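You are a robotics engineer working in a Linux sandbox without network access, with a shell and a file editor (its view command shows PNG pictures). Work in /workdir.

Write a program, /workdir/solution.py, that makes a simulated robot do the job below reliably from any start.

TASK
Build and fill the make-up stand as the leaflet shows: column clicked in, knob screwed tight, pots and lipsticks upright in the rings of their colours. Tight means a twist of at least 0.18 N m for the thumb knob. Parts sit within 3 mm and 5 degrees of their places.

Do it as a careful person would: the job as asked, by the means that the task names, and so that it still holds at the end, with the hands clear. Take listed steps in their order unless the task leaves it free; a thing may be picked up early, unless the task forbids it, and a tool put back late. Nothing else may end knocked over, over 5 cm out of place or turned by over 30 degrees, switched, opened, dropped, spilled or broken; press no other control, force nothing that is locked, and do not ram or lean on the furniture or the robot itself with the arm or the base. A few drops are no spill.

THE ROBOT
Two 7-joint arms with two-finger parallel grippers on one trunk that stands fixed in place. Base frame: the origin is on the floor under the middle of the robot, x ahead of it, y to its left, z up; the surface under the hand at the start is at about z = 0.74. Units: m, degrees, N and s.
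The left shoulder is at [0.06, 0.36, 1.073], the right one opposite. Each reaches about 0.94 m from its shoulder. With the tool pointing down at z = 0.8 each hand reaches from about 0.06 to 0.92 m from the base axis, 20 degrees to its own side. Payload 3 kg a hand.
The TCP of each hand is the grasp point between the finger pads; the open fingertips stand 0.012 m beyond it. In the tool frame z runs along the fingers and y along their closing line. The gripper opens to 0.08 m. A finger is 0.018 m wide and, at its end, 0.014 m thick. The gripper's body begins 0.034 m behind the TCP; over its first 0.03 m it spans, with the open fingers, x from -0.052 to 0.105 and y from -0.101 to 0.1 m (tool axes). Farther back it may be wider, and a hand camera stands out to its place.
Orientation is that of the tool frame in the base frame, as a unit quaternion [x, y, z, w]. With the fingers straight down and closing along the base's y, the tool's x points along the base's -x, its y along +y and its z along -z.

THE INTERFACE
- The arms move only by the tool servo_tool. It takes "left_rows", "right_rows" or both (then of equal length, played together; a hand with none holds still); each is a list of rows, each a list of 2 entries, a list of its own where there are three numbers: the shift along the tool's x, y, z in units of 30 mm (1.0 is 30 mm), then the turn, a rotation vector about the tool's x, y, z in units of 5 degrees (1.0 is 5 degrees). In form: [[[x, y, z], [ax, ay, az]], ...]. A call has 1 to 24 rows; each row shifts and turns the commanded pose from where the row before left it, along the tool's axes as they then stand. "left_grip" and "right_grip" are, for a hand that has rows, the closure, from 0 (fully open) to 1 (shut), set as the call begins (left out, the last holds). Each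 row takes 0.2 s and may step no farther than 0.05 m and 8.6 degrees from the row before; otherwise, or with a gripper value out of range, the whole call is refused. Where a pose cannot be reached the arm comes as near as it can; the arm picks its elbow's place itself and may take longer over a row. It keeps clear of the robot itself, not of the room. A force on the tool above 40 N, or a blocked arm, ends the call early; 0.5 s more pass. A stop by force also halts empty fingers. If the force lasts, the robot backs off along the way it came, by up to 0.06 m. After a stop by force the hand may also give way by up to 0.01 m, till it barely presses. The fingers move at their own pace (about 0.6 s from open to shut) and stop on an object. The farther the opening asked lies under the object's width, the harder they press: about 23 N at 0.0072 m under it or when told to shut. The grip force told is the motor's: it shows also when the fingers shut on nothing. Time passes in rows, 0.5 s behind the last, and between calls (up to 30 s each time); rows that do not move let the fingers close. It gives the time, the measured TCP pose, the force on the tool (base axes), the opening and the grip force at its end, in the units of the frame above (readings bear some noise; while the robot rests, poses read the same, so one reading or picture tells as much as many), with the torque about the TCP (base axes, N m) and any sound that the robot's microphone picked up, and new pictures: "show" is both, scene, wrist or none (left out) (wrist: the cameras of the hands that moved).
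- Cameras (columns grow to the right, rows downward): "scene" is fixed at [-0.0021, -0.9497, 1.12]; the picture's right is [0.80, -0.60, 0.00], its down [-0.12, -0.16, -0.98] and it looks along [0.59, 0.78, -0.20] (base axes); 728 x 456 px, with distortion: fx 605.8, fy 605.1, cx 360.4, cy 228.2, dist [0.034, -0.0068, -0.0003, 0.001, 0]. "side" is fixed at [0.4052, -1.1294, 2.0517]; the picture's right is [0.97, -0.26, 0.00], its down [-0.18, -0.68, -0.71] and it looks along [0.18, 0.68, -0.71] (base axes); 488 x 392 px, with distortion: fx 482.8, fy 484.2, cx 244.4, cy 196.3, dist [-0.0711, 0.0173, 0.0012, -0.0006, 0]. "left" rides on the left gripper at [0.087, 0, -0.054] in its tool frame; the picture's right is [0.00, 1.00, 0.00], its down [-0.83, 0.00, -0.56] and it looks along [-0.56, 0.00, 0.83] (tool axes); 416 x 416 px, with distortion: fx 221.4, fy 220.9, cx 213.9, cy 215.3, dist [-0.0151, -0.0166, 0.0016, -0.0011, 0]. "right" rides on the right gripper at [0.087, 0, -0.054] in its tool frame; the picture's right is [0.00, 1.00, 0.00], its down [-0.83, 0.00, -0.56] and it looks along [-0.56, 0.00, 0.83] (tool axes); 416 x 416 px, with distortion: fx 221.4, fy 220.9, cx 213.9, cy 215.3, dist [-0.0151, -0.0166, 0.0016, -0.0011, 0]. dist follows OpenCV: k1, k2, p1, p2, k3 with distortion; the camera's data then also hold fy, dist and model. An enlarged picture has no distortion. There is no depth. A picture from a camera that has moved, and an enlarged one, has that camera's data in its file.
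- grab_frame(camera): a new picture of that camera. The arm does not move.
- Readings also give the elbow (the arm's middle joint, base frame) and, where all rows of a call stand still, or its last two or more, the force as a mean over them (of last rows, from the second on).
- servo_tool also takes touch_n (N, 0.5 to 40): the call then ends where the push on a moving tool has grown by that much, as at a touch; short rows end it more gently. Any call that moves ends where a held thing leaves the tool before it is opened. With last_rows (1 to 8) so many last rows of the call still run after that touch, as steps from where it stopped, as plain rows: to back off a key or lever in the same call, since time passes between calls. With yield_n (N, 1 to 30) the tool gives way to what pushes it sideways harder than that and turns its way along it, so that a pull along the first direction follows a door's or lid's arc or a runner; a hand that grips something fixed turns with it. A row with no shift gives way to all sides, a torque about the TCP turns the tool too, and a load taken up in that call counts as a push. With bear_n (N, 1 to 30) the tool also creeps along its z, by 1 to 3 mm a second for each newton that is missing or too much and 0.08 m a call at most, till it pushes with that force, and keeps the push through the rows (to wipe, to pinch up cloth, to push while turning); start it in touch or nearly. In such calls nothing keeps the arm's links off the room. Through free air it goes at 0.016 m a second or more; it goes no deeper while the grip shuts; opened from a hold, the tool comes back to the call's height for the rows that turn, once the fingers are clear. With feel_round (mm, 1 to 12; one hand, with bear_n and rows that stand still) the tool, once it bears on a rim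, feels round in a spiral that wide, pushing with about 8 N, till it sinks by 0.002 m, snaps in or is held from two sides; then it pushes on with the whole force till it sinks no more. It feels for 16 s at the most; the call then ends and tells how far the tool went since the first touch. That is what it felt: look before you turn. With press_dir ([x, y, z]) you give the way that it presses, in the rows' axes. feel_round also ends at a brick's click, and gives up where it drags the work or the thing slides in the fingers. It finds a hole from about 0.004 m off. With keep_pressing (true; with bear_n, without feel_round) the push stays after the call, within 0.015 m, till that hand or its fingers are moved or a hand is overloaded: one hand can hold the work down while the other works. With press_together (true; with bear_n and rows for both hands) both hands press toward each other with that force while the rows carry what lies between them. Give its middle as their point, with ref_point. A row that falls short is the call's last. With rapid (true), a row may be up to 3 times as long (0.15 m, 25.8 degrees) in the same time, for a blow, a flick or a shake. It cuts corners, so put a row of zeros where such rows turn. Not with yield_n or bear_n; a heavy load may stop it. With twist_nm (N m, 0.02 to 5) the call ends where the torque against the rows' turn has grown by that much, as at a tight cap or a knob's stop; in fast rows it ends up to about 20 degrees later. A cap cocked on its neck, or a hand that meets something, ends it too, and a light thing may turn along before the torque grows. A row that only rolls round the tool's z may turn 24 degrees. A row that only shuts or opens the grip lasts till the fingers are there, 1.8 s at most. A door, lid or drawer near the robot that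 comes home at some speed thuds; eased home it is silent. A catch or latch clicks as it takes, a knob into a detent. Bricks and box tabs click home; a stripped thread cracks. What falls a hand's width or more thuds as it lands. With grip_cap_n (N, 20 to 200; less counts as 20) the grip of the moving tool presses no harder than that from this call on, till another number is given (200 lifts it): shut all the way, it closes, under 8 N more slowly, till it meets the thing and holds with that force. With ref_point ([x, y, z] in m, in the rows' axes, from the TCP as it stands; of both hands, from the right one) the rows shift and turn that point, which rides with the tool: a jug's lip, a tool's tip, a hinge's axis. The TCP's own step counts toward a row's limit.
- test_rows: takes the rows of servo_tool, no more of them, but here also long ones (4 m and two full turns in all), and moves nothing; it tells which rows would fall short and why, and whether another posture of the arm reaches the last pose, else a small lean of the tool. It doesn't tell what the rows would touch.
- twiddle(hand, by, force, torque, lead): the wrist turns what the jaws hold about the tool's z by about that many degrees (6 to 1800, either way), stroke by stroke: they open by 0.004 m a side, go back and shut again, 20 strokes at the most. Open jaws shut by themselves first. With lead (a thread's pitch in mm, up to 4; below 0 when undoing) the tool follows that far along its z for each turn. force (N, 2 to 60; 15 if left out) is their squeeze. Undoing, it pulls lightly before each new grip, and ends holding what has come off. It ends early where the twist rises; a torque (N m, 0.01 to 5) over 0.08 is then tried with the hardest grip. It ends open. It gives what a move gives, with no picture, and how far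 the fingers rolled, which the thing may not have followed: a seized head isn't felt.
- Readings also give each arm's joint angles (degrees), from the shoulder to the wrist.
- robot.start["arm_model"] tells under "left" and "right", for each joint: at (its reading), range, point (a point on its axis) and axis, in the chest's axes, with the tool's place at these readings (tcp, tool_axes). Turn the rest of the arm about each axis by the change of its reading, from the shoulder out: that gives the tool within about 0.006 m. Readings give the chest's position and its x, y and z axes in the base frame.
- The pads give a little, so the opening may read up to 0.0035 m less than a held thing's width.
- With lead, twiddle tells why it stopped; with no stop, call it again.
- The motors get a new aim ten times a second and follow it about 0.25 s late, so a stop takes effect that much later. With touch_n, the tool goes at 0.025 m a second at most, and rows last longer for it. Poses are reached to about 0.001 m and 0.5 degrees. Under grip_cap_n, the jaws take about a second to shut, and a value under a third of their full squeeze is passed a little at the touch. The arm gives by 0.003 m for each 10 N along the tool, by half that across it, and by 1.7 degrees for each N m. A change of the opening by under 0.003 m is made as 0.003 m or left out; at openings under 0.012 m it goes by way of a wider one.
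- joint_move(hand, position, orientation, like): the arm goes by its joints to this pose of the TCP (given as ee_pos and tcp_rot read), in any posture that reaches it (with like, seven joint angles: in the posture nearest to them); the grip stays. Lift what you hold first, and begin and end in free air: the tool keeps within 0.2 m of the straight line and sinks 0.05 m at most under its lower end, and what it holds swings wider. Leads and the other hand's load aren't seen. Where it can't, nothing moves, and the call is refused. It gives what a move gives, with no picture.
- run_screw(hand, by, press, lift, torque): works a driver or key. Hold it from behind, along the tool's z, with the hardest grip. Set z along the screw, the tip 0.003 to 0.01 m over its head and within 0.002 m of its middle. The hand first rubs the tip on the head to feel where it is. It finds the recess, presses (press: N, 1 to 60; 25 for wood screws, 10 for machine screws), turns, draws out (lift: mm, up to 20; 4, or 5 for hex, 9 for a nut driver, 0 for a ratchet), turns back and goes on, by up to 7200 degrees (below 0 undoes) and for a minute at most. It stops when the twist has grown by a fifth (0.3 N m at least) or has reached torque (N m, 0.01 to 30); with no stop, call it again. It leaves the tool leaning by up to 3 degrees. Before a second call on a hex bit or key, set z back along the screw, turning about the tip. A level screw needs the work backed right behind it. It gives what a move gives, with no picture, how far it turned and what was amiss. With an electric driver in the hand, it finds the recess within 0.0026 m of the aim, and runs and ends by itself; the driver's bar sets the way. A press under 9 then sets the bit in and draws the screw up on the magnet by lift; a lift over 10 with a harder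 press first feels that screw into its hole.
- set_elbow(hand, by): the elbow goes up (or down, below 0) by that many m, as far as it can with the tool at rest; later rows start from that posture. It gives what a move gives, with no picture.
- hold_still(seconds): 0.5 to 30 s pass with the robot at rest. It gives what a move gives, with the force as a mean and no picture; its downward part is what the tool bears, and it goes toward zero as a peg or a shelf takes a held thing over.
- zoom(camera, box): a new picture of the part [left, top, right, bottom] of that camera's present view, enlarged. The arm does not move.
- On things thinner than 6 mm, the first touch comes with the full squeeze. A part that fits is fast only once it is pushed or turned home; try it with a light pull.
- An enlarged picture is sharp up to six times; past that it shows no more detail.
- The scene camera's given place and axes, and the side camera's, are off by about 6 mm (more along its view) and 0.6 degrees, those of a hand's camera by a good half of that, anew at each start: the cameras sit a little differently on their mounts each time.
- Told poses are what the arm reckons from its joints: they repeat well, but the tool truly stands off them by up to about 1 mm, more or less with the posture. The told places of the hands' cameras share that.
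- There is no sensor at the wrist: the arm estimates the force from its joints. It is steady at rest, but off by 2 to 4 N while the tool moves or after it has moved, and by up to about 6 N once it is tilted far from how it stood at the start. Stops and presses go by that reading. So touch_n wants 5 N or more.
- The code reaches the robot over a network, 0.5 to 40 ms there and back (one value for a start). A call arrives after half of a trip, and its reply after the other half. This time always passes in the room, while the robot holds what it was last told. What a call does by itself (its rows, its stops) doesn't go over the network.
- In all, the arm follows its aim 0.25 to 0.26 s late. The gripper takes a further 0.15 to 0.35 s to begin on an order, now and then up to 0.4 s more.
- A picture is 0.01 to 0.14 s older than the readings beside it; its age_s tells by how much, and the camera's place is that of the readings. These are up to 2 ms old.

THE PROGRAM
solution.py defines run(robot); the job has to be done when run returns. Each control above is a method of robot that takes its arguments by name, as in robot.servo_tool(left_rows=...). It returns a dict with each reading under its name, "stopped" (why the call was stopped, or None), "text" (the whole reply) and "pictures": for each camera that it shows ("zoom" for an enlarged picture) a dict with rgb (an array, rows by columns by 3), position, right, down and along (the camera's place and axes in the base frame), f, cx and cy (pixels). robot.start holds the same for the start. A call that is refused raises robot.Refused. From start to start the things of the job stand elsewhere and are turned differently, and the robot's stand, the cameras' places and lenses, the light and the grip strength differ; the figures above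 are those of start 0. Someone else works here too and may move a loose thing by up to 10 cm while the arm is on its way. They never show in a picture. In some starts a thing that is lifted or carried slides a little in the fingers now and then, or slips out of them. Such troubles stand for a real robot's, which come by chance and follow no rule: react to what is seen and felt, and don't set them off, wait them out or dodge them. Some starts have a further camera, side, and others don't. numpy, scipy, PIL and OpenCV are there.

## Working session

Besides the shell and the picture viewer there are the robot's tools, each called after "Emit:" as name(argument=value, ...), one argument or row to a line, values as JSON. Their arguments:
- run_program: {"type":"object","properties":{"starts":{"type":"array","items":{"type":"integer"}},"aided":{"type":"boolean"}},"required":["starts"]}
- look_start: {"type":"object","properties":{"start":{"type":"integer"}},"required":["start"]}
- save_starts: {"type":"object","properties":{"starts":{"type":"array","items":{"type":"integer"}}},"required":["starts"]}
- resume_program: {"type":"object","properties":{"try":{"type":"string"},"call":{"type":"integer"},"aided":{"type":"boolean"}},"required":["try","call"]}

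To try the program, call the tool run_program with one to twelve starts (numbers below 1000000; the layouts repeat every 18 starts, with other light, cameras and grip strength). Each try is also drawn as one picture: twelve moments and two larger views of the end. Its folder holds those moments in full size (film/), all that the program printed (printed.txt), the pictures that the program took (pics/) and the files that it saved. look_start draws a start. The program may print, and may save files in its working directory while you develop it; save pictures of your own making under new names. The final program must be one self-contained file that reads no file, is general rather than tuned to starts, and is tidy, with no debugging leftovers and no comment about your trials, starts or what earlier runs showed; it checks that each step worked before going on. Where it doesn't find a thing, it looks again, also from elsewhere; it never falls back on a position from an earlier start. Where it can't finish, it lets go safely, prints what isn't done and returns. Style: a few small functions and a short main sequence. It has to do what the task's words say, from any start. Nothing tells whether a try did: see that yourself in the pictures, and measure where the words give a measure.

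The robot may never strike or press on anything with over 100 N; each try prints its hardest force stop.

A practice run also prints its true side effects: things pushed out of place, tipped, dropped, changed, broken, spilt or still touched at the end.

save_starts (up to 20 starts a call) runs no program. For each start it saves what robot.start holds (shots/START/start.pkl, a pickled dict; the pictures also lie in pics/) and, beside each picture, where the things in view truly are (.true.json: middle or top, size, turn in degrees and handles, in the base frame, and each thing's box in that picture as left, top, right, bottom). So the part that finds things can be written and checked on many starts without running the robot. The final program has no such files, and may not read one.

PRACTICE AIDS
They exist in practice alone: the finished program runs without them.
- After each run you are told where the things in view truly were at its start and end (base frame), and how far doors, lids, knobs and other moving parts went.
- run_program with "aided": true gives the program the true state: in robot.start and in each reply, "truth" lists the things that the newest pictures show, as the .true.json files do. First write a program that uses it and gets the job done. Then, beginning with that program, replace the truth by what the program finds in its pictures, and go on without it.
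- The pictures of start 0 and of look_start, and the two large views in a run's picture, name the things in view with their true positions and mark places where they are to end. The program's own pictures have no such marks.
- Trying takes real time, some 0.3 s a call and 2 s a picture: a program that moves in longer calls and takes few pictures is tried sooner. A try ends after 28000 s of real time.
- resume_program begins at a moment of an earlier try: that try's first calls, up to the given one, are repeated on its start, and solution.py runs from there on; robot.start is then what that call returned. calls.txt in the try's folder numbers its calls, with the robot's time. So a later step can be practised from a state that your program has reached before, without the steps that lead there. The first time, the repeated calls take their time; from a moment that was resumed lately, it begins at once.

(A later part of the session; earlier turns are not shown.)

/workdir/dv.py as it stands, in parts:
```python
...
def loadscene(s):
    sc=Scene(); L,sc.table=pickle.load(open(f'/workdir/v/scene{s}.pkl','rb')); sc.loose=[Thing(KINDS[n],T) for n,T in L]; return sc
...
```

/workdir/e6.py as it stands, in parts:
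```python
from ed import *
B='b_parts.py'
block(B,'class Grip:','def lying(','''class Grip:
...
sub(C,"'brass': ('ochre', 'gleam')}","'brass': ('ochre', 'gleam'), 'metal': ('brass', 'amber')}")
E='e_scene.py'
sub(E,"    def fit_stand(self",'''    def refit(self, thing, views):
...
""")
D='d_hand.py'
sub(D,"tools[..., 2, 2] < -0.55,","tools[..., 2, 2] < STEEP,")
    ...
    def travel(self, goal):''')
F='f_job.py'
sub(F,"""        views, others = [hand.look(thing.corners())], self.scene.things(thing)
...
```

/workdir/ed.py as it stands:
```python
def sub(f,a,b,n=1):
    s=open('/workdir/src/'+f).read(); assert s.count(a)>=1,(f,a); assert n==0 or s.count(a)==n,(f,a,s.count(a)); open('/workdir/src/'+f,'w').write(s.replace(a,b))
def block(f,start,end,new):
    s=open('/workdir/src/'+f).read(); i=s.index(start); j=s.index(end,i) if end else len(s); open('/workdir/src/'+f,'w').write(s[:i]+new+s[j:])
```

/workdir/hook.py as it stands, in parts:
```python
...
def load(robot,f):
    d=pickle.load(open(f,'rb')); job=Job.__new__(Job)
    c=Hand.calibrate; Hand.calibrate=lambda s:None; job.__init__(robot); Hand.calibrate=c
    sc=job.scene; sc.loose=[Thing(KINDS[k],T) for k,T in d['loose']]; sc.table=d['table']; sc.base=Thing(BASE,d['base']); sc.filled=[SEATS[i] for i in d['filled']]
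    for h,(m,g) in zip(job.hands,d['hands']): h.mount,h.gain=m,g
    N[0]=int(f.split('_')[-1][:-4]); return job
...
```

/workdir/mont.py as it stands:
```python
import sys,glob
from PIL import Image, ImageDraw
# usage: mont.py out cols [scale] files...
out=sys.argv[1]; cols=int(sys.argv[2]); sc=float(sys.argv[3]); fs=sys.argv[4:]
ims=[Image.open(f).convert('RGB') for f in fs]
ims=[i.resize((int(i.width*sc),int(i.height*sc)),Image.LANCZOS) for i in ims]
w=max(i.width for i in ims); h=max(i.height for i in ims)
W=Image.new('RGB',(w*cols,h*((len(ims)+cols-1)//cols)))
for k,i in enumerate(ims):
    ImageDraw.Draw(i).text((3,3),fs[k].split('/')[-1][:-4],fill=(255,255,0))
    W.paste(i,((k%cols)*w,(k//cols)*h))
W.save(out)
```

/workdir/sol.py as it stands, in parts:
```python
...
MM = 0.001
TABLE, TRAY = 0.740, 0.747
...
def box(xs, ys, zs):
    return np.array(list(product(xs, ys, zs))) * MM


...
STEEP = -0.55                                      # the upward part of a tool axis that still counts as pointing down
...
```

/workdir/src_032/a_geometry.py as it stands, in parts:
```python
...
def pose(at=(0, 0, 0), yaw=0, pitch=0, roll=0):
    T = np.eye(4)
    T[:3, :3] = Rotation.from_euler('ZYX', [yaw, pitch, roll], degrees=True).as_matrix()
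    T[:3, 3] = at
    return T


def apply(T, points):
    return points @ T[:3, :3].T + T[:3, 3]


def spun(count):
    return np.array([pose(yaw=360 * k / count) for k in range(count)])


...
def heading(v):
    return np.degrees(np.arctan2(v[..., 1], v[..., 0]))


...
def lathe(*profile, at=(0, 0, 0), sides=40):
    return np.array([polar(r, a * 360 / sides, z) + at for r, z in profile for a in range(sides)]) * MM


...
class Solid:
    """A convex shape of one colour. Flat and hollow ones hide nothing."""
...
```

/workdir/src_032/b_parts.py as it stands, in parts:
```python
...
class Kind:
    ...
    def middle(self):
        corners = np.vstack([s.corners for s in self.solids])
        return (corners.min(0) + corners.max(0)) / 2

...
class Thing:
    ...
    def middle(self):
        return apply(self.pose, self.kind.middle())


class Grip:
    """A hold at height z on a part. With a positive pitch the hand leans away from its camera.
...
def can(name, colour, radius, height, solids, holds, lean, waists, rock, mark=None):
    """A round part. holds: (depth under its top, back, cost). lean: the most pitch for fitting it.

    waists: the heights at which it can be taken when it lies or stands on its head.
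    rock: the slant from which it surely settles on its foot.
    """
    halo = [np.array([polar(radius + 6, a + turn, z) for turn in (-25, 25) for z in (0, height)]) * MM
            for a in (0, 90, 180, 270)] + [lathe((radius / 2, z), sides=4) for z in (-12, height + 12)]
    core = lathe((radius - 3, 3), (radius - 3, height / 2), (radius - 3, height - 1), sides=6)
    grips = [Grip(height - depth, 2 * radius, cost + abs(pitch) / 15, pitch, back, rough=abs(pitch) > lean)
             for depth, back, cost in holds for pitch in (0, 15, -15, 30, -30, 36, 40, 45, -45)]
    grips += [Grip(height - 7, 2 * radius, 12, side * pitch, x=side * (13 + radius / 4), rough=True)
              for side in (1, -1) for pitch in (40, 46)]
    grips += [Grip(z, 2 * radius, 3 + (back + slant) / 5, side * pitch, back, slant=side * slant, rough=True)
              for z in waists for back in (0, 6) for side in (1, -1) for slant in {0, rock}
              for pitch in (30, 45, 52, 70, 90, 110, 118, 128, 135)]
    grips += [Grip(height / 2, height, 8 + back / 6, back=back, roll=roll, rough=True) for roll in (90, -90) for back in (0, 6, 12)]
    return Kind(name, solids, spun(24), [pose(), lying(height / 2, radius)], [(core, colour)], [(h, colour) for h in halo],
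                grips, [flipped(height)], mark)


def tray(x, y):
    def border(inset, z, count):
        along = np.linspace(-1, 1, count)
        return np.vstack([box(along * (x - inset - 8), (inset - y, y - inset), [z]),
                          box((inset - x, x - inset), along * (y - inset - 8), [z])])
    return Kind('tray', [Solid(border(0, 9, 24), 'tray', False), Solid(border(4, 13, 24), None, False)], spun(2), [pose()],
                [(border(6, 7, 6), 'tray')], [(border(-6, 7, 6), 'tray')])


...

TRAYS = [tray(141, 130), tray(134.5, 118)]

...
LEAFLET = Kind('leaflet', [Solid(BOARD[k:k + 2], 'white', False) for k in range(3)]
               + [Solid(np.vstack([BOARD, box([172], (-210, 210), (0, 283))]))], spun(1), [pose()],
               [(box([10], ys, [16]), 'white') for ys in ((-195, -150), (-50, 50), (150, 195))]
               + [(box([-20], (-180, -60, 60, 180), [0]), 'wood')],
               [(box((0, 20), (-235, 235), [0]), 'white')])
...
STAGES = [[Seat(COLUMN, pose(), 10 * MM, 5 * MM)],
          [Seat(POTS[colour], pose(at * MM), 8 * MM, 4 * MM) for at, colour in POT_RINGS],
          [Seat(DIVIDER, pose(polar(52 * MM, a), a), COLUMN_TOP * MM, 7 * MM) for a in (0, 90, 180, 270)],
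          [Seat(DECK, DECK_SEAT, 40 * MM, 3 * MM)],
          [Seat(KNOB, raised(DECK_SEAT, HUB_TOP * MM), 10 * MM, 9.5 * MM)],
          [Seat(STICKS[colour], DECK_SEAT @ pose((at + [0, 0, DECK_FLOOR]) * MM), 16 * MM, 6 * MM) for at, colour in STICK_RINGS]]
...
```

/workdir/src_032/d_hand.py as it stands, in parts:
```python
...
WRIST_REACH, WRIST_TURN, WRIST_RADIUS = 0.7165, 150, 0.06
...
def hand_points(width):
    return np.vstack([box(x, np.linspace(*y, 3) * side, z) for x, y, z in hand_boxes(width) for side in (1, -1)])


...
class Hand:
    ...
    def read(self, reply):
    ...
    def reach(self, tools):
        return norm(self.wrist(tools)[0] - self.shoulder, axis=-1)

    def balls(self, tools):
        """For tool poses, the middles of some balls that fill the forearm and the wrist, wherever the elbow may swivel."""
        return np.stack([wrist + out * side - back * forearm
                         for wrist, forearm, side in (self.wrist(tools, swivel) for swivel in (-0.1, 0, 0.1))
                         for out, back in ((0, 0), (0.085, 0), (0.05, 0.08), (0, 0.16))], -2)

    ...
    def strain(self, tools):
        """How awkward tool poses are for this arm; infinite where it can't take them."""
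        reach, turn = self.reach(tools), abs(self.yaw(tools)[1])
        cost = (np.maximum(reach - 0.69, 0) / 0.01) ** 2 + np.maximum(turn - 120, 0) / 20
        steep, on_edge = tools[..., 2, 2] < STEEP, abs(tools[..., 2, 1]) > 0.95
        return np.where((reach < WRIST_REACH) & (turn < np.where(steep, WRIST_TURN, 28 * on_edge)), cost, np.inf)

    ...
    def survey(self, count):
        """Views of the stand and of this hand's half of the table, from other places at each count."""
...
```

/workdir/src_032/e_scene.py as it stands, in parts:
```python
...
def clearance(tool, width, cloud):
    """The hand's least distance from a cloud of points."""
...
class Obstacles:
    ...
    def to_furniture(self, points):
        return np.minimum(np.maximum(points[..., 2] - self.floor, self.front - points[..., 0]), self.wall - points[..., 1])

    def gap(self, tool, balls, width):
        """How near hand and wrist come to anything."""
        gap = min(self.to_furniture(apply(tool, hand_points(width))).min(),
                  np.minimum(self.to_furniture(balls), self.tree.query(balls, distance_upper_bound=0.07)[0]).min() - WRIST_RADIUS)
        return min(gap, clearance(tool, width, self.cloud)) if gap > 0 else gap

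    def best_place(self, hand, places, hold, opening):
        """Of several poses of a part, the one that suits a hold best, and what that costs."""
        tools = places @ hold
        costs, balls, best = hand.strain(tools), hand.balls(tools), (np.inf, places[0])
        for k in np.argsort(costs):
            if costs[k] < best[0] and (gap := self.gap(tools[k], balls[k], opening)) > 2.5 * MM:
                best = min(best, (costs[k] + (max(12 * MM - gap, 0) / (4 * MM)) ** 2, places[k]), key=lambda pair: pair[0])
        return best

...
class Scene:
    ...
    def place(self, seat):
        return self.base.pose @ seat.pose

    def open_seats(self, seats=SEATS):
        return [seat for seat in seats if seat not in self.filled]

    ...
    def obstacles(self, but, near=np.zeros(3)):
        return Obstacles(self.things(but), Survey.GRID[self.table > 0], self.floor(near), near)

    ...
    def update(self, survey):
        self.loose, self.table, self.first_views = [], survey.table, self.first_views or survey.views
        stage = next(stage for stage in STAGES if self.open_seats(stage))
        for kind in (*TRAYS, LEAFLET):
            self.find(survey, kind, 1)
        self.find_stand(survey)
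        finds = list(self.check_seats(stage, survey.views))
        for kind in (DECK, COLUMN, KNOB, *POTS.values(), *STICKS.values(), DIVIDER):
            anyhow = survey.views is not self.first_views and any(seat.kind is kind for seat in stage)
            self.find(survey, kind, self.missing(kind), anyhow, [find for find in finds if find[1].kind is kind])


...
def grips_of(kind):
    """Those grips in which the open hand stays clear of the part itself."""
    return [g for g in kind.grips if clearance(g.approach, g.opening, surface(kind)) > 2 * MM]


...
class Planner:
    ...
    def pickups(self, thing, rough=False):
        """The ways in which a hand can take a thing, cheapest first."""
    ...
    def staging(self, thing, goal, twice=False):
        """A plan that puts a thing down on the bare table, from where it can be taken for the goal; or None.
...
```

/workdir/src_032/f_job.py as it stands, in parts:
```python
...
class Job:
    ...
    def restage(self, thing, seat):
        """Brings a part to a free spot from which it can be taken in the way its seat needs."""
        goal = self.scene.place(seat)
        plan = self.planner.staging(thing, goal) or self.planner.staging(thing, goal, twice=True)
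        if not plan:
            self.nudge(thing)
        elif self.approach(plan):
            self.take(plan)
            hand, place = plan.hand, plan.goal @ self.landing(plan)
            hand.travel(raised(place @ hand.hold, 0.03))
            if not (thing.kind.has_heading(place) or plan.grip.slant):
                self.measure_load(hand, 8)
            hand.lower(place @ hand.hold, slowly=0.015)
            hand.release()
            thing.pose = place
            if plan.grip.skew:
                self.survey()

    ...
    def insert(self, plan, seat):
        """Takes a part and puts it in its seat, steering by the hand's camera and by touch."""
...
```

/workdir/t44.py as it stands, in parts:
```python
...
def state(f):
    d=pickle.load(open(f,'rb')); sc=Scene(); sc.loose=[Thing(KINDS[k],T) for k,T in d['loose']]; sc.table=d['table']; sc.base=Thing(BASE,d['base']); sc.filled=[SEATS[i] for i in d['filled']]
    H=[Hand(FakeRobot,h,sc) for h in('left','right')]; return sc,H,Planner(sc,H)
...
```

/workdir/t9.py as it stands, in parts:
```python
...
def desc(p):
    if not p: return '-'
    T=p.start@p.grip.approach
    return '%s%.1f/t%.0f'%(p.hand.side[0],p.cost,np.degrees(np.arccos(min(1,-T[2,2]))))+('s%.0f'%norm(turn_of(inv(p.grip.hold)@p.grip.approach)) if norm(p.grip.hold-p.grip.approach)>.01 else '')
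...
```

```bash
cd /workdir; grep -A3 "GRASP red lipstick right cost 2[2-7]" runs/031_start243/log.txt | grep "lower" ; cat t44.py | head -30; cat dv.py | head -60; python3 - <<'EOF'
import json
d=json.load(open('/workdir/shots/0/pics/000_scene.true.json')) if __import__('os').path.exists('/workdir/shots/0/pics/000_scene.true.json') else None
print(type(d), str(d)[:300])
EOF
```

```text
[753] lower 5.2 (0.1 -0.6) Fz 2
[789] lower 5.3 (-0.1 -0.4) Fz 0
[825] lower 5.3 (0.5 -0.1) Fz 2
[863] lower 5.4 (-0.5 0.4) Fz 1
[898] lower 7.8 (-0.0 0.4) Fz 1
[938] lower 3.1 (0.5 0.6) Fz 3
[943] lower 3.8 (0.1 0.1) Fz -0
from t9 import *
import pickle
def state(f):
    d=pickle.load(open(f,'rb')); sc=Scene(); sc.loose=[Thing(KINDS[k],T) for k,T in d['loose']]; sc.table=d['table']; sc.base=Thing(BASE,d['base']); sc.filled=[SEATS[i] for i in d['filled']]
    H=[Hand(FakeRobot,h,sc) for h in('left','right')]; return sc,H,Planner(sc,H)
if __name__=='__main__':
  for f in sys.argv[1:]:
    sc,H,P=state('runs/'+f+'.pkl'); st=next(s for s in STAGES if sc.open_seats(s))
    for t in [t for t in sc.loose if any(t.kind is q.kind for q in sc.open_seats(st))]:
        seat=[q for q in sc.open_seats(st) if q.kind is t.kind][0]; t0=time.time(); pk=P.pickups(t,True)
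        print(f,t.kind.name,f1(t.middle(),1000),'%.0f'%heading(t.pose[:3,2]),len(pk),[desc(p)+'w%.0f'%(p.grip.width*1000) for p in pk[:6]],desc(P.complete(P.pickups(t),sc.place(seat))),desc(P.staging(t,sc.place(seat))),desc(P.staging(t,sc.place(seat),True)),'%.0fs'%(time.time()-t0))
# dev helpers for sol.py
import numpy as np, cv2, pickle, truth, time
from PIL import Image
import sol
from sol import *
np.set_printoptions(suppress=True,linewidth=200,precision=2)
def overlay(v,things,sc=1,others=()):
    im=cv2.resize((v.rgb.clip(0,1)*255).astype('u1'),None,fx=sc,fy=sc,interpolation=cv2.INTER_CUBIC)
    for t in things:
        for s in t.kind.solids:
            if not s.colour: continue
            P,n=v.outline(t,s,list(things)+list(others))
            for u in (v.project(P)[0]+.5)*sc-.5: cv2.circle(im,tuple(np.round(u*16).astype(int).tolist()),8,(0,255,255),-1,cv2.LINE_AA,4)
    return im
def sheet(ims,cols,f='v/a.png'):
    ims=list(ims)+[ims[0]*0]*(-len(ims)%cols)
    Image.fromarray(np.vstack([np.hstack(ims[i:i+cols]) for i in range(0,len(ims),cols)])).save(f)
def told(p):
    T=np.eye(4); u,_,vt=np.linalg.svd(np.array([p['right'],p['down'],p['along']]).T); T[:3,:3]=u@vt; T[:3,3]=p['position']; return T
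def T_true(s): return list({(t['name'],tuple(np.round(t['centre'],3))):t for t in truth.things(s)}.values())
class FakeRobot:
    start=pickle.load(open('/workdir/shots/0/start.pkl','rb'))
COUNTS=[(TRAYS[0],1),(TRAYS[1],1),(LEAFLET,1),(BASE,1),(DECK,1),(COLUMN,1),(KNOB,1),(DIVIDER,4)]+[(k,2) for k in [*POTS.values(),*STICKS.values()]]
def detect(vs):
    S=Survey(vs); sc=Scene(); sc.first_views=vs
    sc.log=[]
    for k,n in COUNTS[:7]+COUNTS[8:]+COUNTS[7:8]: sc.find(S,k,n); sc.log.append((k.name[:3],[q for q,t in sc.dbg if t in sc.loose][-1:]+[q for q,t in sc.dbg if t not in sc.loose and not overlaps(t,sc.loose)][:1]))
    sc.table=S.table; return S,sc
def errs(sc,s):
    TT=T_true(s%18); out=[]
    for t in sc.loose:
        c=[np.array(x['centre'])-t.corners().min(0)/2-t.corners().max(0)/2 for x in TT if t.kind.name not in ('tray','leaflet') and all(w in x['name'] for w in t.kind.name.split())]
        if c: out.append(min(c,key=norm)*-1000)
    return np.array(out)
def topmap(S,sc):
    im=np.dstack([S.layer(c,TABLE)[S.PAD:-S.PAD,S.PAD:-S.PAD]*120 for c in('wood','tray','white')]).astype('u1').copy()
    for p in sc.obstacles(None).tree.data[1:]:
        i,j=((p[:2]-S.GRID[0,0])/S.CELL).astype(int)
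        if 0<=i<im.shape[0] and 0<=j<im.shape[1]: im[i,j]=(255,255,int(np.clip((p[2]-.74)*3000,0,255)))
    return im[::-1,::-1]

def oldviews(s):
    from ortho import logof
    vs=[]
    for h in('left','right'):
        L=[p for p in logof(s) if p['hand']==h]; H=Hand(FakeRobot,h,None); q=[p for p in L if p['tag']=='finger']; H.width=q[0]['w']; q=iter(q)
        H.zoom=lambda points=None: next(q); H.calibrate()
        for k,p in enumerate([p for p in L if p['tag']=='survey'][:2][::-1]):
            H.pose=pose(p['p']); H.pose[:3,:3]=p['R']; H.zoom=lambda points=None:p
            if k==0: H.gain=H.look().balance()
            vs.append(H.look())
    return vs
KINDS=[k for k,n in COUNTS]
def save(sc,f): pickle.dump(([(KINDS.index(t.kind),t.pose) for t in sc.loose],sc.table),open(f,'wb'))
def loadscene(s):
    sc=Scene(); L,sc.table=pickle.load(open(f'/workdir/v/scene{s}.pkl','rb')); sc.loose=[Thing(KINDS[n],T) for n,T in L]; return sc
def loadfit(f,side=0):
    d=pickle.load(open(f,'rb')); H=Hand(FakeRobot,'left',None); H.pose=d['tool']; H.width=d['width'][side] if len(d['width'])>1 else d['width'][0]
    H.zoom=lambda p=None:dict(rgb=d['rgb'],f=d['f'],cx=d['middle'][0],cy=d['middle'][1]); v=H.look()
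    v.rgb=d['rgb'].astype('f4')/200; v.hsv=cv2.split(cv2.cvtColor(v.rgb,cv2.COLOR_RGB2HSV)); v.camera=d['camera']
<class 'dict'> {'time_s': 0.0, 'things': [{'name': 'stand base', 'centre': [0.762, 0.107, 0.759], 'size': [0.191, 0.191, 0.038], 'yaw': -173.0, 'tilt': 0, 'foot_top_z': [0.74, 0.778], 'box': [304, 242, 390, 280]}, {'name': 'pink balm pot', 'centre': [0.772, -0.184, 0.765], 'size': [0.042, 0.042, 0.036], 'yaw': -20
```

```bash
cd /workdir; ls runs/033_start262/state_2[01]* runs/033_start262/state_[234][0-9][0-9].pkl | tr '\n' ' ' | sed 's/runs.033_start262.//g'; cat > t48.py <<'EOF'
from t44 import *
for f in sys.argv[1:]:
    sc,H,P=state('runs/'+f+'.pkl'); t=max([t for t in sc.loose if 'pot' in t.kind.name],key=lambda t:t.pose[0,3]); h=H[1]; ob=sc.obstacles(t,t.middle())
    print(f,f1(t.pose[:3,3],1000),'dist %.4f'%norm((t.pose[:3,3]-h.shoulder)[:2]))
    R=[]
    for g in grips_of(t.kind):
        tools=t.pose@t.kind.likes@g.approach; ok=np.isfinite(h.strain(tools)); r=h.reach(tools); 
        for k in np.where((r<.722)&(tools[:,2,2]<STEEP))[0]:
            T=tools[k]; b=h.balls(T)
            R.append((r[k],'c%.0f t%.0f dir%.0f cam%.0f z%.0f ok%d hand %.1f furn %.1f ballfurn %.1f balls %.1f'%(g.cost,np.degrees(np.arccos(-T[2,2])),heading(T[:3,2]),heading(T[:3,0]),T[2,3]*1000,ok[k],1000*clearance(T,g.opening,ob.cloud),1000*ob.to_furniture(apply(T,hand_points(g.opening))).min(),1000*(ob.to_furniture(b).min()-.06),1000*(ob.tree.query(b)[0].min()-.06))))
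    for r,s in sorted(R)[:14]: print('   %.4f'%r,s)
EOF
python3 t48.py 033_start262/state_211
```

```text
state_248.pkl state_296.pkl state_322.pkl state_370.pkl state_396.pkl state_442.pkl state_459.pkl state_483.pkl ls: cannot access 'runs/033_start262/state_2[01]*': No such file or directory
Traceback (most recent call last):
  File "/workdir/t48.py", line 3, in <module>
    sc,H,P=state('runs/'+f+'.pkl'); t=max([t for t in sc.loose if 'pot' in t.kind.name],key=lambda t:t.pose[0,3]); h=H[1]; ob=sc.obstacles(t,t.middle())
           ~~~~~^^^^^^^^^^^^^^^^^^
  File "/workdir/t44.py", line 4, in state
    d=pickle.load(open(f,'rb')); sc=Scene(); sc.loose=[Thing(KINDS[k],T) for k,T in d['loose']]; sc.table=d['table']; sc.base=Thing(BASE,d['base']); sc.filled=[SEATS[i] for i in d['filled']]
                  ~~~~^^^^^^^^
FileNotFoundError: [Errno 2] No such file or directory: 'runs/033_start262/state_211.pkl'
```

```bash
cd /workdir; python3 t48.py 033_start262/state_248 033_start262/state_396; grep -n "GRASP green pot right cost 24" -A8 runs/033_start262/log.txt | cut -c1-170; python3 - <<'EOF'
import pickle
d=pickle.load(open('/workdir/shots/0/start.pkl','rb'))['arm_model']['right']
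print(d['range']); import numpy as np; print(np.round(d['point'],4)); print(d['at'])
EOF
```

```text
033_start262/state_248 (935.0 -170.9 740.0) dist 0.8952
   0.7042 c12 t46 dir15 cam15 z769 ok1 hand 13.0 furn 16.2 ballfurn 38.9 balls -25.4
   0.7042 c12 t46 dir15 cam-165 z769 ok1 hand 25.1 furn -13.3 ballfurn 38.9 balls -25.4
   0.7063 c12 t40 dir15 cam-165 z769 ok1 hand 28.1 furn -2.0 ballfurn 65.8 balls -7.0
   0.7063 c12 t40 dir15 cam15 z769 ok1 hand 18.0 furn 16.0 ballfurn 65.8 balls -7.0
   0.7091 c12 t46 dir0 cam-0 z769 ok1 hand 8.4 furn 16.2 ballfurn 27.5 balls -22.0
   0.7091 c12 t46 dir0 cam180 z769 ok1 hand 10.1 furn -13.3 ballfurn 27.5 balls -22.0
   0.7093 c12 t40 dir0 cam180 z769 ok1 hand 10.1 furn -2.0 ballfurn 51.0 balls -7.5
   0.7093 c12 t40 dir0 cam-0 z769 ok1 hand 13.9 furn 16.0 ballfurn 51.0 balls -7.5
   0.7110 c12 t46 dir30 cam30 z769 ok0 hand 5.7 furn 16.2 ballfurn 76.1 balls -4.7
   0.7110 c12 t46 dir30 cam-150 z769 ok1 hand 17.3 furn -13.3 ballfurn 76.1 balls -4.7
   0.7118 c12 t40 dir30 cam-150 z769 ok1 hand 19.1 furn -2.0 ballfurn 83.7 balls 3.7
   0.7118 c12 t40 dir30 cam30 z769 ok0 hand 12.4 furn 16.0 ballfurn 83.7 balls 3.7
   0.7129 c7 t45 dir15 cam15 z776 ok1 hand 14.3 furn 23.5 ballfurn 53.9 balls -17.6
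   0.7129 c7 t45 dir15 cam-165 z776 ok1 hand 19.7 furn -4.1 ballfurn 53.9 balls -17.6
033_start262/state_396 (934.6 -170.7 740.0) dist 0.8948
   0.7038 c12 t46 dir15 cam15 z769 ok1 hand 13.2 furn 16.2 ballfurn 38.7 balls -25.2
   0.7038 c12 t46 dir15 cam-165 z769 ok1 hand 25.1 furn -13.3 ballfurn 38.7 balls -25.2
   0.7059 c12 t40 dir15 cam-165 z769 ok1 hand 28.0 furn -2.0 ballfurn 65.6 balls -6.9
   0.7059 c12 t40 dir15 cam15 z769 ok1 hand 18.2 furn 16.0 ballfurn 65.6 balls -6.9
   0.7088 c12 t46 dir0 cam-0 z769 ok1 hand 8.3 furn 16.2 ballfurn 27.6 balls -21.8
   0.7088 c12 t46 dir0 cam180 z769 ok1 hand 9.9 furn -13.3 ballfurn 27.6 balls -21.8
   0.7090 c12 t40 dir0 cam-0 z769 ok1 hand 13.9 furn 16.0 ballfurn 51.0 balls -7.4
   0.7090 c12 t40 dir0 cam180 z769 ok1 hand 10.0 furn -2.0 ballfurn 51.0 balls -7.4
   0.7107 c12 t46 dir30 cam-150 z769 ok1 hand 17.4 furn -13.3 ballfurn 76.4 balls -4.5
   0.7107 c12 t46 dir30 cam30 z769 ok0 hand 5.7 furn 16.2 ballfurn 76.4 balls -4.5
   0.7115 c12 t40 dir30 cam-150 z769 ok1 hand 19.3 furn -2.0 ballfurn 83.8 balls 3.9
   0.7115 c12 t40 dir30 cam30 z769 ok0 hand 12.4 furn 16.0 ballfurn 83.8 balls 3.9
   0.7126 c7 t45 dir15 cam-165 z776 ok1 hand 19.9 furn -4.1 ballfurn 53.7 balls -17.5
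   0.7126 c7 t45 dir15 cam15 z776 ok1 hand 14.4 furn 23.5 ballfurn 53.7 balls -17.5
118:[442] GRASP green pot right cost 24.0 tilt 40 dir -15 cam -15 reach 0.716 at (916.6 -166.0 769.1)
119-[447] fit pot m0.44 (-1.7 1.0 0.1) (0.0 0.0 -0.0) at (932.6 -169.7 740.1) 
120-[450] lower 0.4 (-0.0 0.1) Fz 1
121-[454] held pot m1.00 (1.9 -0.1 -0.9) (0.1 0.2 -0.0)  
122-[456] lower 2.2 (0.5 0.4) Fz 2
123-[459] GRASP green pot right cost 3.9 tilt 0 dir 90 cam -90 reach 0.649 at (780.0 -480.0 769.0)
124-[462] fit pot m0.46 (0.0 0.8 0.1) (-0.0 -0.0 -0.0) at (780.0 -479.2 740.1) 
125-[465] lower 0.2 (0.4 0.5) Fz 0
126-[470] fit base m0.56 (1.6 0.3 -0.4) (0.0 0.0 -0.0) at (648.5 -1.5 758.3) 
[[-164.0, 164.0], [-99.0, 99.0], [-164.0, 164.0], [6.0, 174.0], [-164.0, 164.0], [-33.0, 179.0], [-209.0, 119.0]]
[[ 0.06   -0.36    0.    ]
 [ 0.06   -0.36    0.    ]
 [ 0.0877 -0.3556  0.3148]
 [ 0.167  -0.3343  0.3075]
 [ 0.5008 -0.2434  0.1215]
 [ 0.5008 -0.2434  0.1215]
 [ 0.5857 -0.22    0.0145]]
[9.03, 5.09, 5.94, 125.34, -0.66, 49.57, 15.36]
```

```bash
cd /workdir; python3 mont.py v/a1.png 4 0.7 runs/033_start259/fit_327*.jpg runs/033_start259/fit_335*.jpg runs/033_start259/fit_339*.jpg runs/033_start259/fit_390*.jpg; grep -h "held" runs/0[23][0-9]*/log.txt | grep "#" | grep -v column | awk '{print $3,$4,$5,$6,$7,$8,$9,$10,$11,$13}' | sort | head -70 | cut -c1-80 | column -c 200
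```

```text
bash: column: command not found
```

View /workdir/v/a1.png

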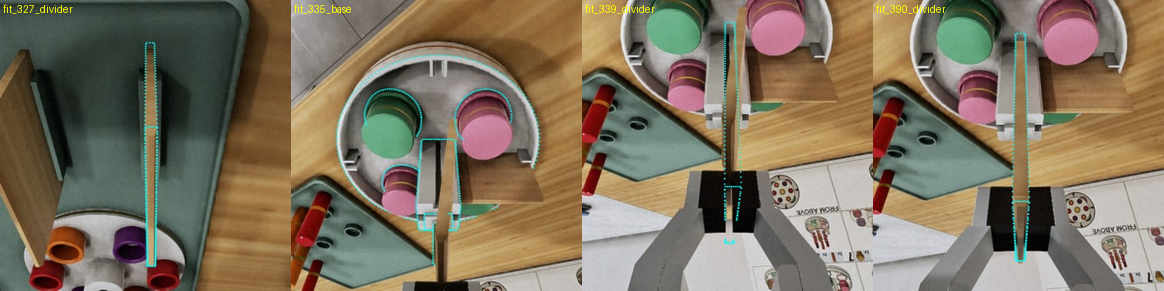

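```bash
cd /workdir; cat > /tmp/e.py <<'EOF'
from ed import *
sub('b_parts.py',"Grip(height - 7, 2 * radius, 12, side * pitch,","Grip(height - 7, 2 * radius, 250 / radius, side * pitch,")
sub('b_parts.py',"for z in waists for back in (0, 6) for side","for z in waists for back in (0, 6, 10) for side")
sub('b_parts.py',"def tray(x, y):","def tray(x, y, holders=()):")
sub('b_parts.py',"""    return Kind('tray', [Solid(border(0, 9, 24), 'tray', False), Solid(border(4, 13, 24), None, False)], spun(2), [pose()],
                [(border(6, 7, 6), 'tray')], [(border(-6, 7, 6), 'tray')])
""","""    solids = [Solid(border(0, 9, 24), 'tray', False), Solid(border(4, 13, 24), None, False)]
    solids += [Solid(lathe((13.5, 16), at=at, sides=12), None, False) for at in holders]
    return Kind('tray', solids, spun(2), [pose()], [(border(6, 7, 6), 'tray')], [(border(-6, 7, 6), 'tray')])
""")
sub('b_parts.py',"tray(134.5, 118)]","tray(134.5, 118, product((-90, -35), (-70, 0, 70), [0]))]")
sub('d_hand.py',"for swivel in (-0.1, 0, 0.1))","for swivel in (0, -0.1, 0.1))")
sub('d_hand.py',"""the middles of some balls that fill the forearm and the wrist, wherever the elbow may swivel.""","""the middles of four balls that fill forearm and wrist; then the same with the elbow swivelled.""")
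sub('d_hand.py',"abs(tools[..., 2, 1]) > 0.95\n","(abs(tools[..., 2, 1]) > 0.95) & (reach > 0.5)\n")
block('e_scene.py',"    def gap(self","    def best_place",'''    def gap(self, tool, balls, width):
        """How near hand and wrist come to anything. What only a swivel of the elbow would touch counts as very near."""
        arm = np.minimum(self.to_furniture(balls), self.tree.query(balls, distance_upper_bound=0.075)[0]) - WRIST_RADIUS
        gap = min(self.to_furniture(apply(tool, hand_points(width))).min(), arm[:4].min(), max(arm.min(), 3 * MM))
        return min(gap, clearance(tool, width, self.cloud)) if gap > 0 else gap

''')
sub('e_scene.py',"""        self.loose, self.table, self.first_views = [], survey.table, self.first_views or survey.views
""","""        self.loose = []
        if not self.first_views:
            self.table, self.first_views = survey.table, survey.views
""")
EOF
python3 /tmp/e.py; ./build.sh; cat > t49.py <<'EOF'
from t44 import *
for f in sys.argv[1:]:
    sc,H,P=state('runs/'+f+'.pkl'); st=next(s for s in STAGES if sc.open_seats(s))
    for t in [t for t in sc.loose if any(t.kind is q.kind for q in sc.open_seats(st)) and (t.pose[2,2]<.9 or t.pose[0,3]>.92)]:
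        seat=[q for q in sc.open_seats(st) if q.kind is t.kind][0]; t0=time.time(); p=P.staging(t,sc.place(seat)); tw=not p; p=p or P.staging(t,sc.place(seat),True)
        print(f,t.kind.name,f1(t.middle(),1000),'%.0f'%heading(t.pose[:3,2]),'twice'*tw,desc(p),p and ('gc%.1f'%p.grip.cost,p.grip.traits[1],f1((p.start@p.grip.approach)[:3,3],1000),f1(p.goal[:2,3],1000)),'%.0fs'%(time.time()-t0))
EOF
for s in 031_start243 031_start230 027_start193 028_start203 028_start215 033_start264; do grep -h "SURVEY.*lipstick" runs/$s/log.txt | awk -v s=$s '{gsub(/[][]/,"",$1); print s"/state_"$1}' | head -2; done > v/l.txt; cat v/l.txt | tr '\n' ' '; python3 t49.py $(cat v/l.txt) 033_start262/state_248 2>&1 | cut -c1-200; python3 - <<'EOF'
import sys; sys.path.insert(0,'/workdir')
from t9 import *
for s in (1,3,6,9,12):
    sc=loadscene(s); t=[t for t in sc.loose if t.kind is TRAYS[1]][0]
    print(s,[f1(apply(inv(t.pose),l.pose[:3,3])[:2],1000) for l in sc.loose if 'lipstick' in l.kind.name and l.pose[2,3]>.745])
EOF
```

```text
031_start243/state_607 031_start243/state_782 031_start230/state_391 027_start193/state_549 028_start203/state_498 028_start203/state_640 028_start215/state_552 028_start215/state_668 033_start264/state_520 033_start264/state_638 031_start243/state_607 red lipstick (647.8 -201.3 757.0) -137 twice r21.9/t28 ('gc5.0', (58, 20), '(635.1 -213.1 765.8)', '(787.6 -403.1)') 71s
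031_start243/state_782 red lipstick (648.0 -201.4 757.0) -137 twice r24.3/t0 ('gc10.0', (36.0, 72), '(648.0 -201.4 769.0)', '(853.8 -392.3)') 71s
031_start230/state_391 red lipstick (923.6 -211.0 776.0) -178  r5.5/t45 ('gc3.0', (58, 20), '(923.6 -211.0 798.0)', '(640.0 -320.0)') 3s
031_start230/state_391 red lipstick (567.7  14.9 750.0) 111 twice r21.0/t30 ('gc10.0', (36.0, 72), '(562.1  12.8 760.4)', '(793.8 -332.3)') 68s
027_start193/state_549 orange lipstick (588.3 -165.1 759.1) 16  r6.5/t28 ('gc4.2', (58, 20), '(611.3 -160.0 770.4)', '(620.0 -260.0)') 4s
028_start203/state_498 red lipstick (803.8 -198.7 757.1) -4 twice r20.7/t15 ('gc10.0', (36.0, 72), '(804.0 -195.6 768.6)', '(796.0 -480.0)') 67s
028_start203/state_640 red lipstick (803.5 -198.7 757.1) -4 twice r16.4/t0 ('gc5.0', (14, 20), '(781.5 -197.1 767.1)', '(727.6 -503.1)') 72s
028_start203/state_640 red lipstick (678.8 -277.8 757.0) -93  r12.2/t38 ('gc5.0', (58, 20), '(677.4 -306.0 764.9)', '(680.0 -460.0)') 3s
028_start215/state_552 purple lipstick (697.8 -118.1 757.1) -156 twice - None 2s
028_start215/state_668 purple lipstick (697.4 -118.5 757.0) -158 twice - None 2s
033_start264/state_520 purple lipstick (642.6 -283.3 757.0) 178  r26.6/t50 ('gc25.0', (65, 20), '(613.7 -282.2 772.5)', '(780.0 -100.0)') 3s
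033_start264/state_638 purple lipstick (1003.3 188.1 750.0) 90 twice - None 2s
033_start262/state_248 green pot (935.0 -170.9 758.0) -103  r24.9/t40 ('gc11.9', (29, 42), '(916.8 -170.9 769.0)', '(820.0 -480.0)') 5s
1 ['( 75.1  58.5)', '(-102.7 -25.1)', '(-56.5  36.7)', '(-70.6  88.2)', '(-37.3 -70.4)']
3 ['( 27.7 -87.8)', '(-37.7 -70.7)']
6 ['(-57.2  29.0)', '(-36.2  69.6)', '(-16.8 -82.7)']
9 ['(-32.2 -95.0)', '(-91.9  70.3)', '(-36.7  69.5)', '(  4.2  38.2)']
12 ['(  6.9 -47.5)', '(-12.1  -9.5)', '(-90.2  69.3)', '(-40.5  29.5)', '(-78.8  34.7)']
```

```bash
cd /workdir; python3 - <<'EOF'
from ed import *
sub('b_parts.py',"product((-90, -35), (-70, 0, 70), [0])","product((-91, -36), (-70, 0, 70), [0])")
EOF
./build.sh; cat > t50.py <<'EOF'
from t44 import *
sc,H,P=state('runs/028_start215/state_668.pkl'); t=[t for t in sc.loose if t.pose[2,2]<.9 and 'lipstick' in t.kind.name][0]
print([(x.kind.name,f1(x.middle(),1000)) for x in sc.loose], f1(sc.base.pose[:3,3],1000))
sc.loose=[x for x in sc.loose if x is t or x.kind in TRAYS+[LEAFLET]]; tray=[x for x in sc.loose if x.kind is TRAYS[1]][0]
pk=P.pickups(t,True); print(len(pk),[(desc(p),p.grip.traits[1],p.grip.cost) for p in pk[:10]])
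rng=np.random.default_rng(0); rings=np.array([apply(tray.pose,s.corners).mean(0) for s in tray.kind.solids[2:]]); out=[]
while len(out)<40:
    T=pose((*apply(tray.pose,np.array([rng.uniform(-.11,.0),rng.uniform(-.1,.1),0]))[:2],TRAY),rng.uniform(0,360))@t.kind.rests[1]; t.pose=T
    ax=apply(T,box([0],[0],np.arange(0,73,6))); d=norm(ax[:,None,:2]-rings[:,:2],axis=2).min()
    if d<.0228 or (abs(apply(inv(tray.pose),ax))[:,:2]>[.119,.102]).any(): continue
    pk=P.pickups(t,True); up=[p for p in pk if (spun(4)@p.grip.hold)[:,2,2].min()<STEEP and p.grip.cost<20]; ly=[p for p in pk if p.grip.cost<20]
    out.append('%s/%s/%d'%('%.0f'%up[0].cost if up else '-','%.0f'%ly[0].cost if ly else '-',len(pk)))
print(out)
EOF
python3 t50.py
```

```text
[('tray', '(766.7 437.9 750.9)'), ('tray', '(738.0 -209.2 752.7)'), ('leaflet', '(1082.4  42.4 881.7)'), ('purple lipstick', '(697.4 -118.5 757.0)')] (639.0   8.7 758.4)
0 []
['10/8/19', '-/9/12', '12/8/23', '9/6/23', '9/5/19', '-/9/3', '-/9/16', '9/9/8', '-/8/4', '8/6/30', '9/5/20', '-/10/3', '-/-/2', '-/14/10', '-/14/1', '-/8/8', '-/8/8', '9/5/17', '-/5/18', '8/5/17', '-/9/12', '-/6/9', '-/13/4', '-/11/6', '9/6/22', '-/11/4', '9/5/22', '-/8/17', '-/-/0', '8/5/29', '-/11/4', '11/7/23', '8/6/20', '-/11/8', '10/7/17', '-/10/8', '-/9/7', '11/9/23', '8/8/5', '16/9/14']
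```

```bash
cd /workdir; python3 - <<'EOF'
from ed import *
sub('b_parts.py',"lathe((13.5, 16), at=at, sides=12)","lathe((13.5, 15), at=at, sides=12)")
sub('f_job.py',"""        plan = self.planner.staging(thing, goal) or self.planner.staging(thing, goal, twice=True)
        if not plan:
""","""        plan = self.planner.staging(thing, goal)
        if not plan or plan.grip.cost > 20:
            plan = self.planner.staging(thing, goal, twice=True) or plan
        if not plan:
""")
EOF
./build.sh; python3 t49.py 028_start215/state_668 033_start259/state_439 028_start206/state_283 2>&1 | cut -c1-200; python3 t44.py 033_start259/state_455 | cut -c1-250; grep -h "GRASP divider.*tilt 9[0-9]" runs/0[23]*/log.txt | cut -c1-120; cat drop.py
```

```text
028_start215/state_668 purple lipstick (697.4 -118.5 757.0) -158 twice - None 2s
033_start259/state_439 divider (689.1 480.3 761.5) -88  l15.1/t14 ('gc0.0', (35, 70), '(688.6 483.0 772.7)', '(585.8 190.9)') 2s
033_start259/state_439 divider (720.2 129.6 742.1) -59  l14.7/t0 ('gc0.0', (35, 70), '(720.2 129.6 753.6)', '(585.8 190.9)') 2s
Traceback (most recent call last):
  File "/workdir/t49.py", line 3, in <module>
    sc,H,P=state('runs/'+f+'.pkl'); st=next(s for s in STAGES if sc.open_seats(s))
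           ~~~~~^^^^^^^^^^^^^^^^^^
  File "/workdir/t44.py", line 4, in state
    d=pickle.load(open(f,'rb')); sc=Scene(); sc.loose=[Thing(KINDS[k],T) for k,T in d['loose']]; sc.table=d['table']; sc.base=Thing(BASE,d['base']); sc.filled=[SEATS[i] for i in d['filled']]
                  ~~~~^^^^^^^^
FileNotFoundError: [Errno 2] No such file or directory: 'runs/028_start206/state_283.pkl'
033_start259/state_455 divider (552.0 210.0 742.0) 0 40 ['l4.5/t0w70', 'l4.5/t0w70', 'r4.5/t0w70', 'r4.5/t0w70', 'l5.6/t0w70', 'l5.6/t0w70'] r6.6/t90 l14.8/t0 l23.8/t0 15s
033_start259/state_455 divider (720.2 129.6 742.1) -59 24 ['l4.4/t0w70', 'l4.4/t0w70', 'l5.5/t0w70', 'l5.5/t0w70', 'l5.5/t0w70', 'l5.5/t0w70'] - - - 1s
[817] GRASP divider right cost 4.5 tilt 90 dir 0 cam -90 reach 0.617 at (516.0 181.2 742.0)
[1030] GRASP divider right cost 6.2 tilt 90 dir -15 cam -105 reach 0.639 at (514.0 161.2 742.0)
[1143] GRASP divider right cost 7.6 tilt 90 dir 0 cam -90 reach 0.568 at (478.0 131.2 742.0)
[343] GRASP divider right cost 5.7 tilt 90 dir 0 cam -90 reach 0.638 at (523.0 207.2 742.0)
[445] GRASP divider left cost 5.9 tilt 90 dir 0 cam 90 reach 0.598 at (522.0 -150.0 742.0)
[467] GRASP divider left cost 8.6 tilt 90 dir -15 cam 75 reach 0.558 at (525.0 -132.8 742.0)
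[509] GRASP divider left cost 5.9 tilt 90 dir 0 cam 90 reach 0.410 at (524.0 160.0 742.0)
[455] GRASP divider left cost 8.9 tilt 90 dir 0 cam 90 reach 0.388 at (524.0 210.0 742.0)
[503] GRASP divider right cost 13.3 tilt 90 dir 10 cam -80 reach 0.623 at (499.0 227.2 742.0)
[593] GRASP divider right cost 13.3 tilt 90 dir 10 cam -80 reach 0.618 at (523.0 207.2 742.0)
# dev: drop parts on purpose
import sys,os; sys.path.insert(0,'/workdir')
import hook, sol, numpy as np
from sol import *
PLANS=[['pot','knob','lipstick'],['divider','lipstick'],['column','pot','deck'],['knob','lipstick','lipstick'],['pot','divider','knob'],['deck','lipstick'],['divider','divider'],['pot','pot','lipstick'],['column','divider','knob'],['pot','deck','knob']]
def run(robot):
    s=int(os.getcwd().split('start')[-1]) if 'start' in os.getcwd() else int(abs(robot.start['left_ee_pos'][0])*1e4)
    rng=np.random.default_rng(s); todo=list(PLANS[s%10]); armed=[None]; hook.log('DROPS',todo); sol.PATIENCE=4
    G=Job.grasp
    def grasp(job,plan):
        G(job,plan); k=plan.thing.kind.name.split()[-1]; left=len([q for q in job.scene.open_seats() if q.kind.name.split()[-1]==k]); armed[0]=None
        if k in todo and not plan.grip.rough and rng.random()<todo.count(k)/max(left,1): todo.remove(k); armed[0]=int(rng.uniform(6,14) if rng.random()<.45 else rng.uniform(14,26))
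    Job.grasp=grasp; F=Hand.follow
    def follow(h,poses,**o):
        if armed[0] is not None and h.load and not o:
            if armed[0]<len(poses) or h.pose[2,3]>poses[-1][2,3]+.005 and norm(h.pose[:2,3]-poses[-1][:2,3])<.02:
                k=max(armed[0] if armed[0]<len(poses) else 0,0); armed[0]=None
                if k: F(h,poses[:k])
                hook.log('DROP',h.load.kind.name,hook.f1(h.load.middle(),1000)); F(h,(poses[k:k+2] or [h.pose]),**{h.side+'_grip':float(np.clip(1-(h.width+.005)/.08,0,1))}); h.set_width(0); return 'left the tool'
            armed[0]-=len(poses)
        return F(h,poses,**o)
    Hand.follow=follow
    sol.run(hook.Spy(robot))
```

```bash
cd /workdir; cat > t51.py <<'EOF'
from t44 import *
sc,H,P=state('runs/028_start215/state_668.pkl'); t=[t for t in sc.loose if t.pose[2,2]<.9 and 'lipstick' in t.kind.name][0]; h=H[1]; ob=sc.obstacles(t,t.middle()); R=[]
tray=[x for x in sc.loose if x.kind is TRAYS[1]][0]; print(apply(inv(tray.pose),apply(t.pose,box([0],[0],(0,72))))*1000)
for h in H:
  for g in grips_of(t.kind):
    tools=t.pose@t.kind.likes@g.approach
    for T in tools[np.isfinite(h.strain(tools))]:
        b=h.balls(T); v=[clearance(T,g.opening,ob.cloud),ob.to_furniture(apply(T,hand_points(g.opening))).min(),ob.tree.query(b)[0][:4].min()-.06]
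        R.append((min(v),'%s c%.0f %s t%.0f dir%.0f cam%.0f z%.0f'%(h.side,g.cost,g.traits[1],np.degrees(np.arccos(-T[2,2])),heading(T[:3,2]),heading(T[:3,0]),T[2,3]*1000),f1(v,1000)))
for r in sorted(R)[::-1][:10]: print(r[1:])
EOF
python3 t51.py
```

```text
[[ -7.41 104.38  16.86]
 [-74.04  77.09  16.86]]
('right c10 (36.0, 72) t0 dir28 cam-68 z769', '(  1.9  12.0   5.9)')
('right c10 (36.0, 72) t15 dir112 cam-68 z769', '(  0.4   9.7  32.1)')
('right c9 (36.0, 72) t45 dir112 cam112 z761', '(  0.0   1.4 125.9)')
('right c9 (36.0, 72) t30 dir112 cam112 z762', '(  0.0   2.3  74.0)')
('right c9 (36.0, 72) t30 dir112 cam-68 z762', '(  0.0   2.3  74.0)')
('right c9 (36.0, 72) t30 dir-68 cam112 z762', '(  0.0   2.3   3.4)')
('right c9 (36.0, 72) t30 dir-68 cam-68 z762', '(  0.0   2.3   3.4)')
('right c9 (36.0, 72) t15 dir112 cam112 z763', '(  0.0   3.9  26.5)')
('right c9 (36.0, 72) t15 dir112 cam-68 z763', '(  0.0   3.9  26.5)')
('right c9 (36.0, 72) t15 dir-68 cam112 z763', '(  0.0   3.9   1.6)')
```

```bash
cd /workdir; python3 - <<'EOF'
from ed import *
sub('b_parts.py',"lathe((13.5, 15), at=at, sides=12)","lathe((13.5, 14), at=at, sides=12)")
s=open('drop.py').read()
import re
s=re.sub(r"PLANS=.*","PLANS=[['pot','lipstick','lipstick','lipstick'],['divider','lipstick','lipstick','lipstick']]*5",s).replace("sol.PATIENCE=4","sol.PATIENCE=6")
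open('drop.py','w').write(s)
EOF
./build.sh; python3 t49.py 028_start215/state_668 | cut -c1-200; cp drop.py solution.py
```

```text
028_start215/state_668 purple lipstick (697.4 -118.5 757.0) -158 twice r25.7/t0 ('gc10.0', (36.0, 72), '(697.4 -118.5 769.0)', '(727.6 -443.1)') 70s
```

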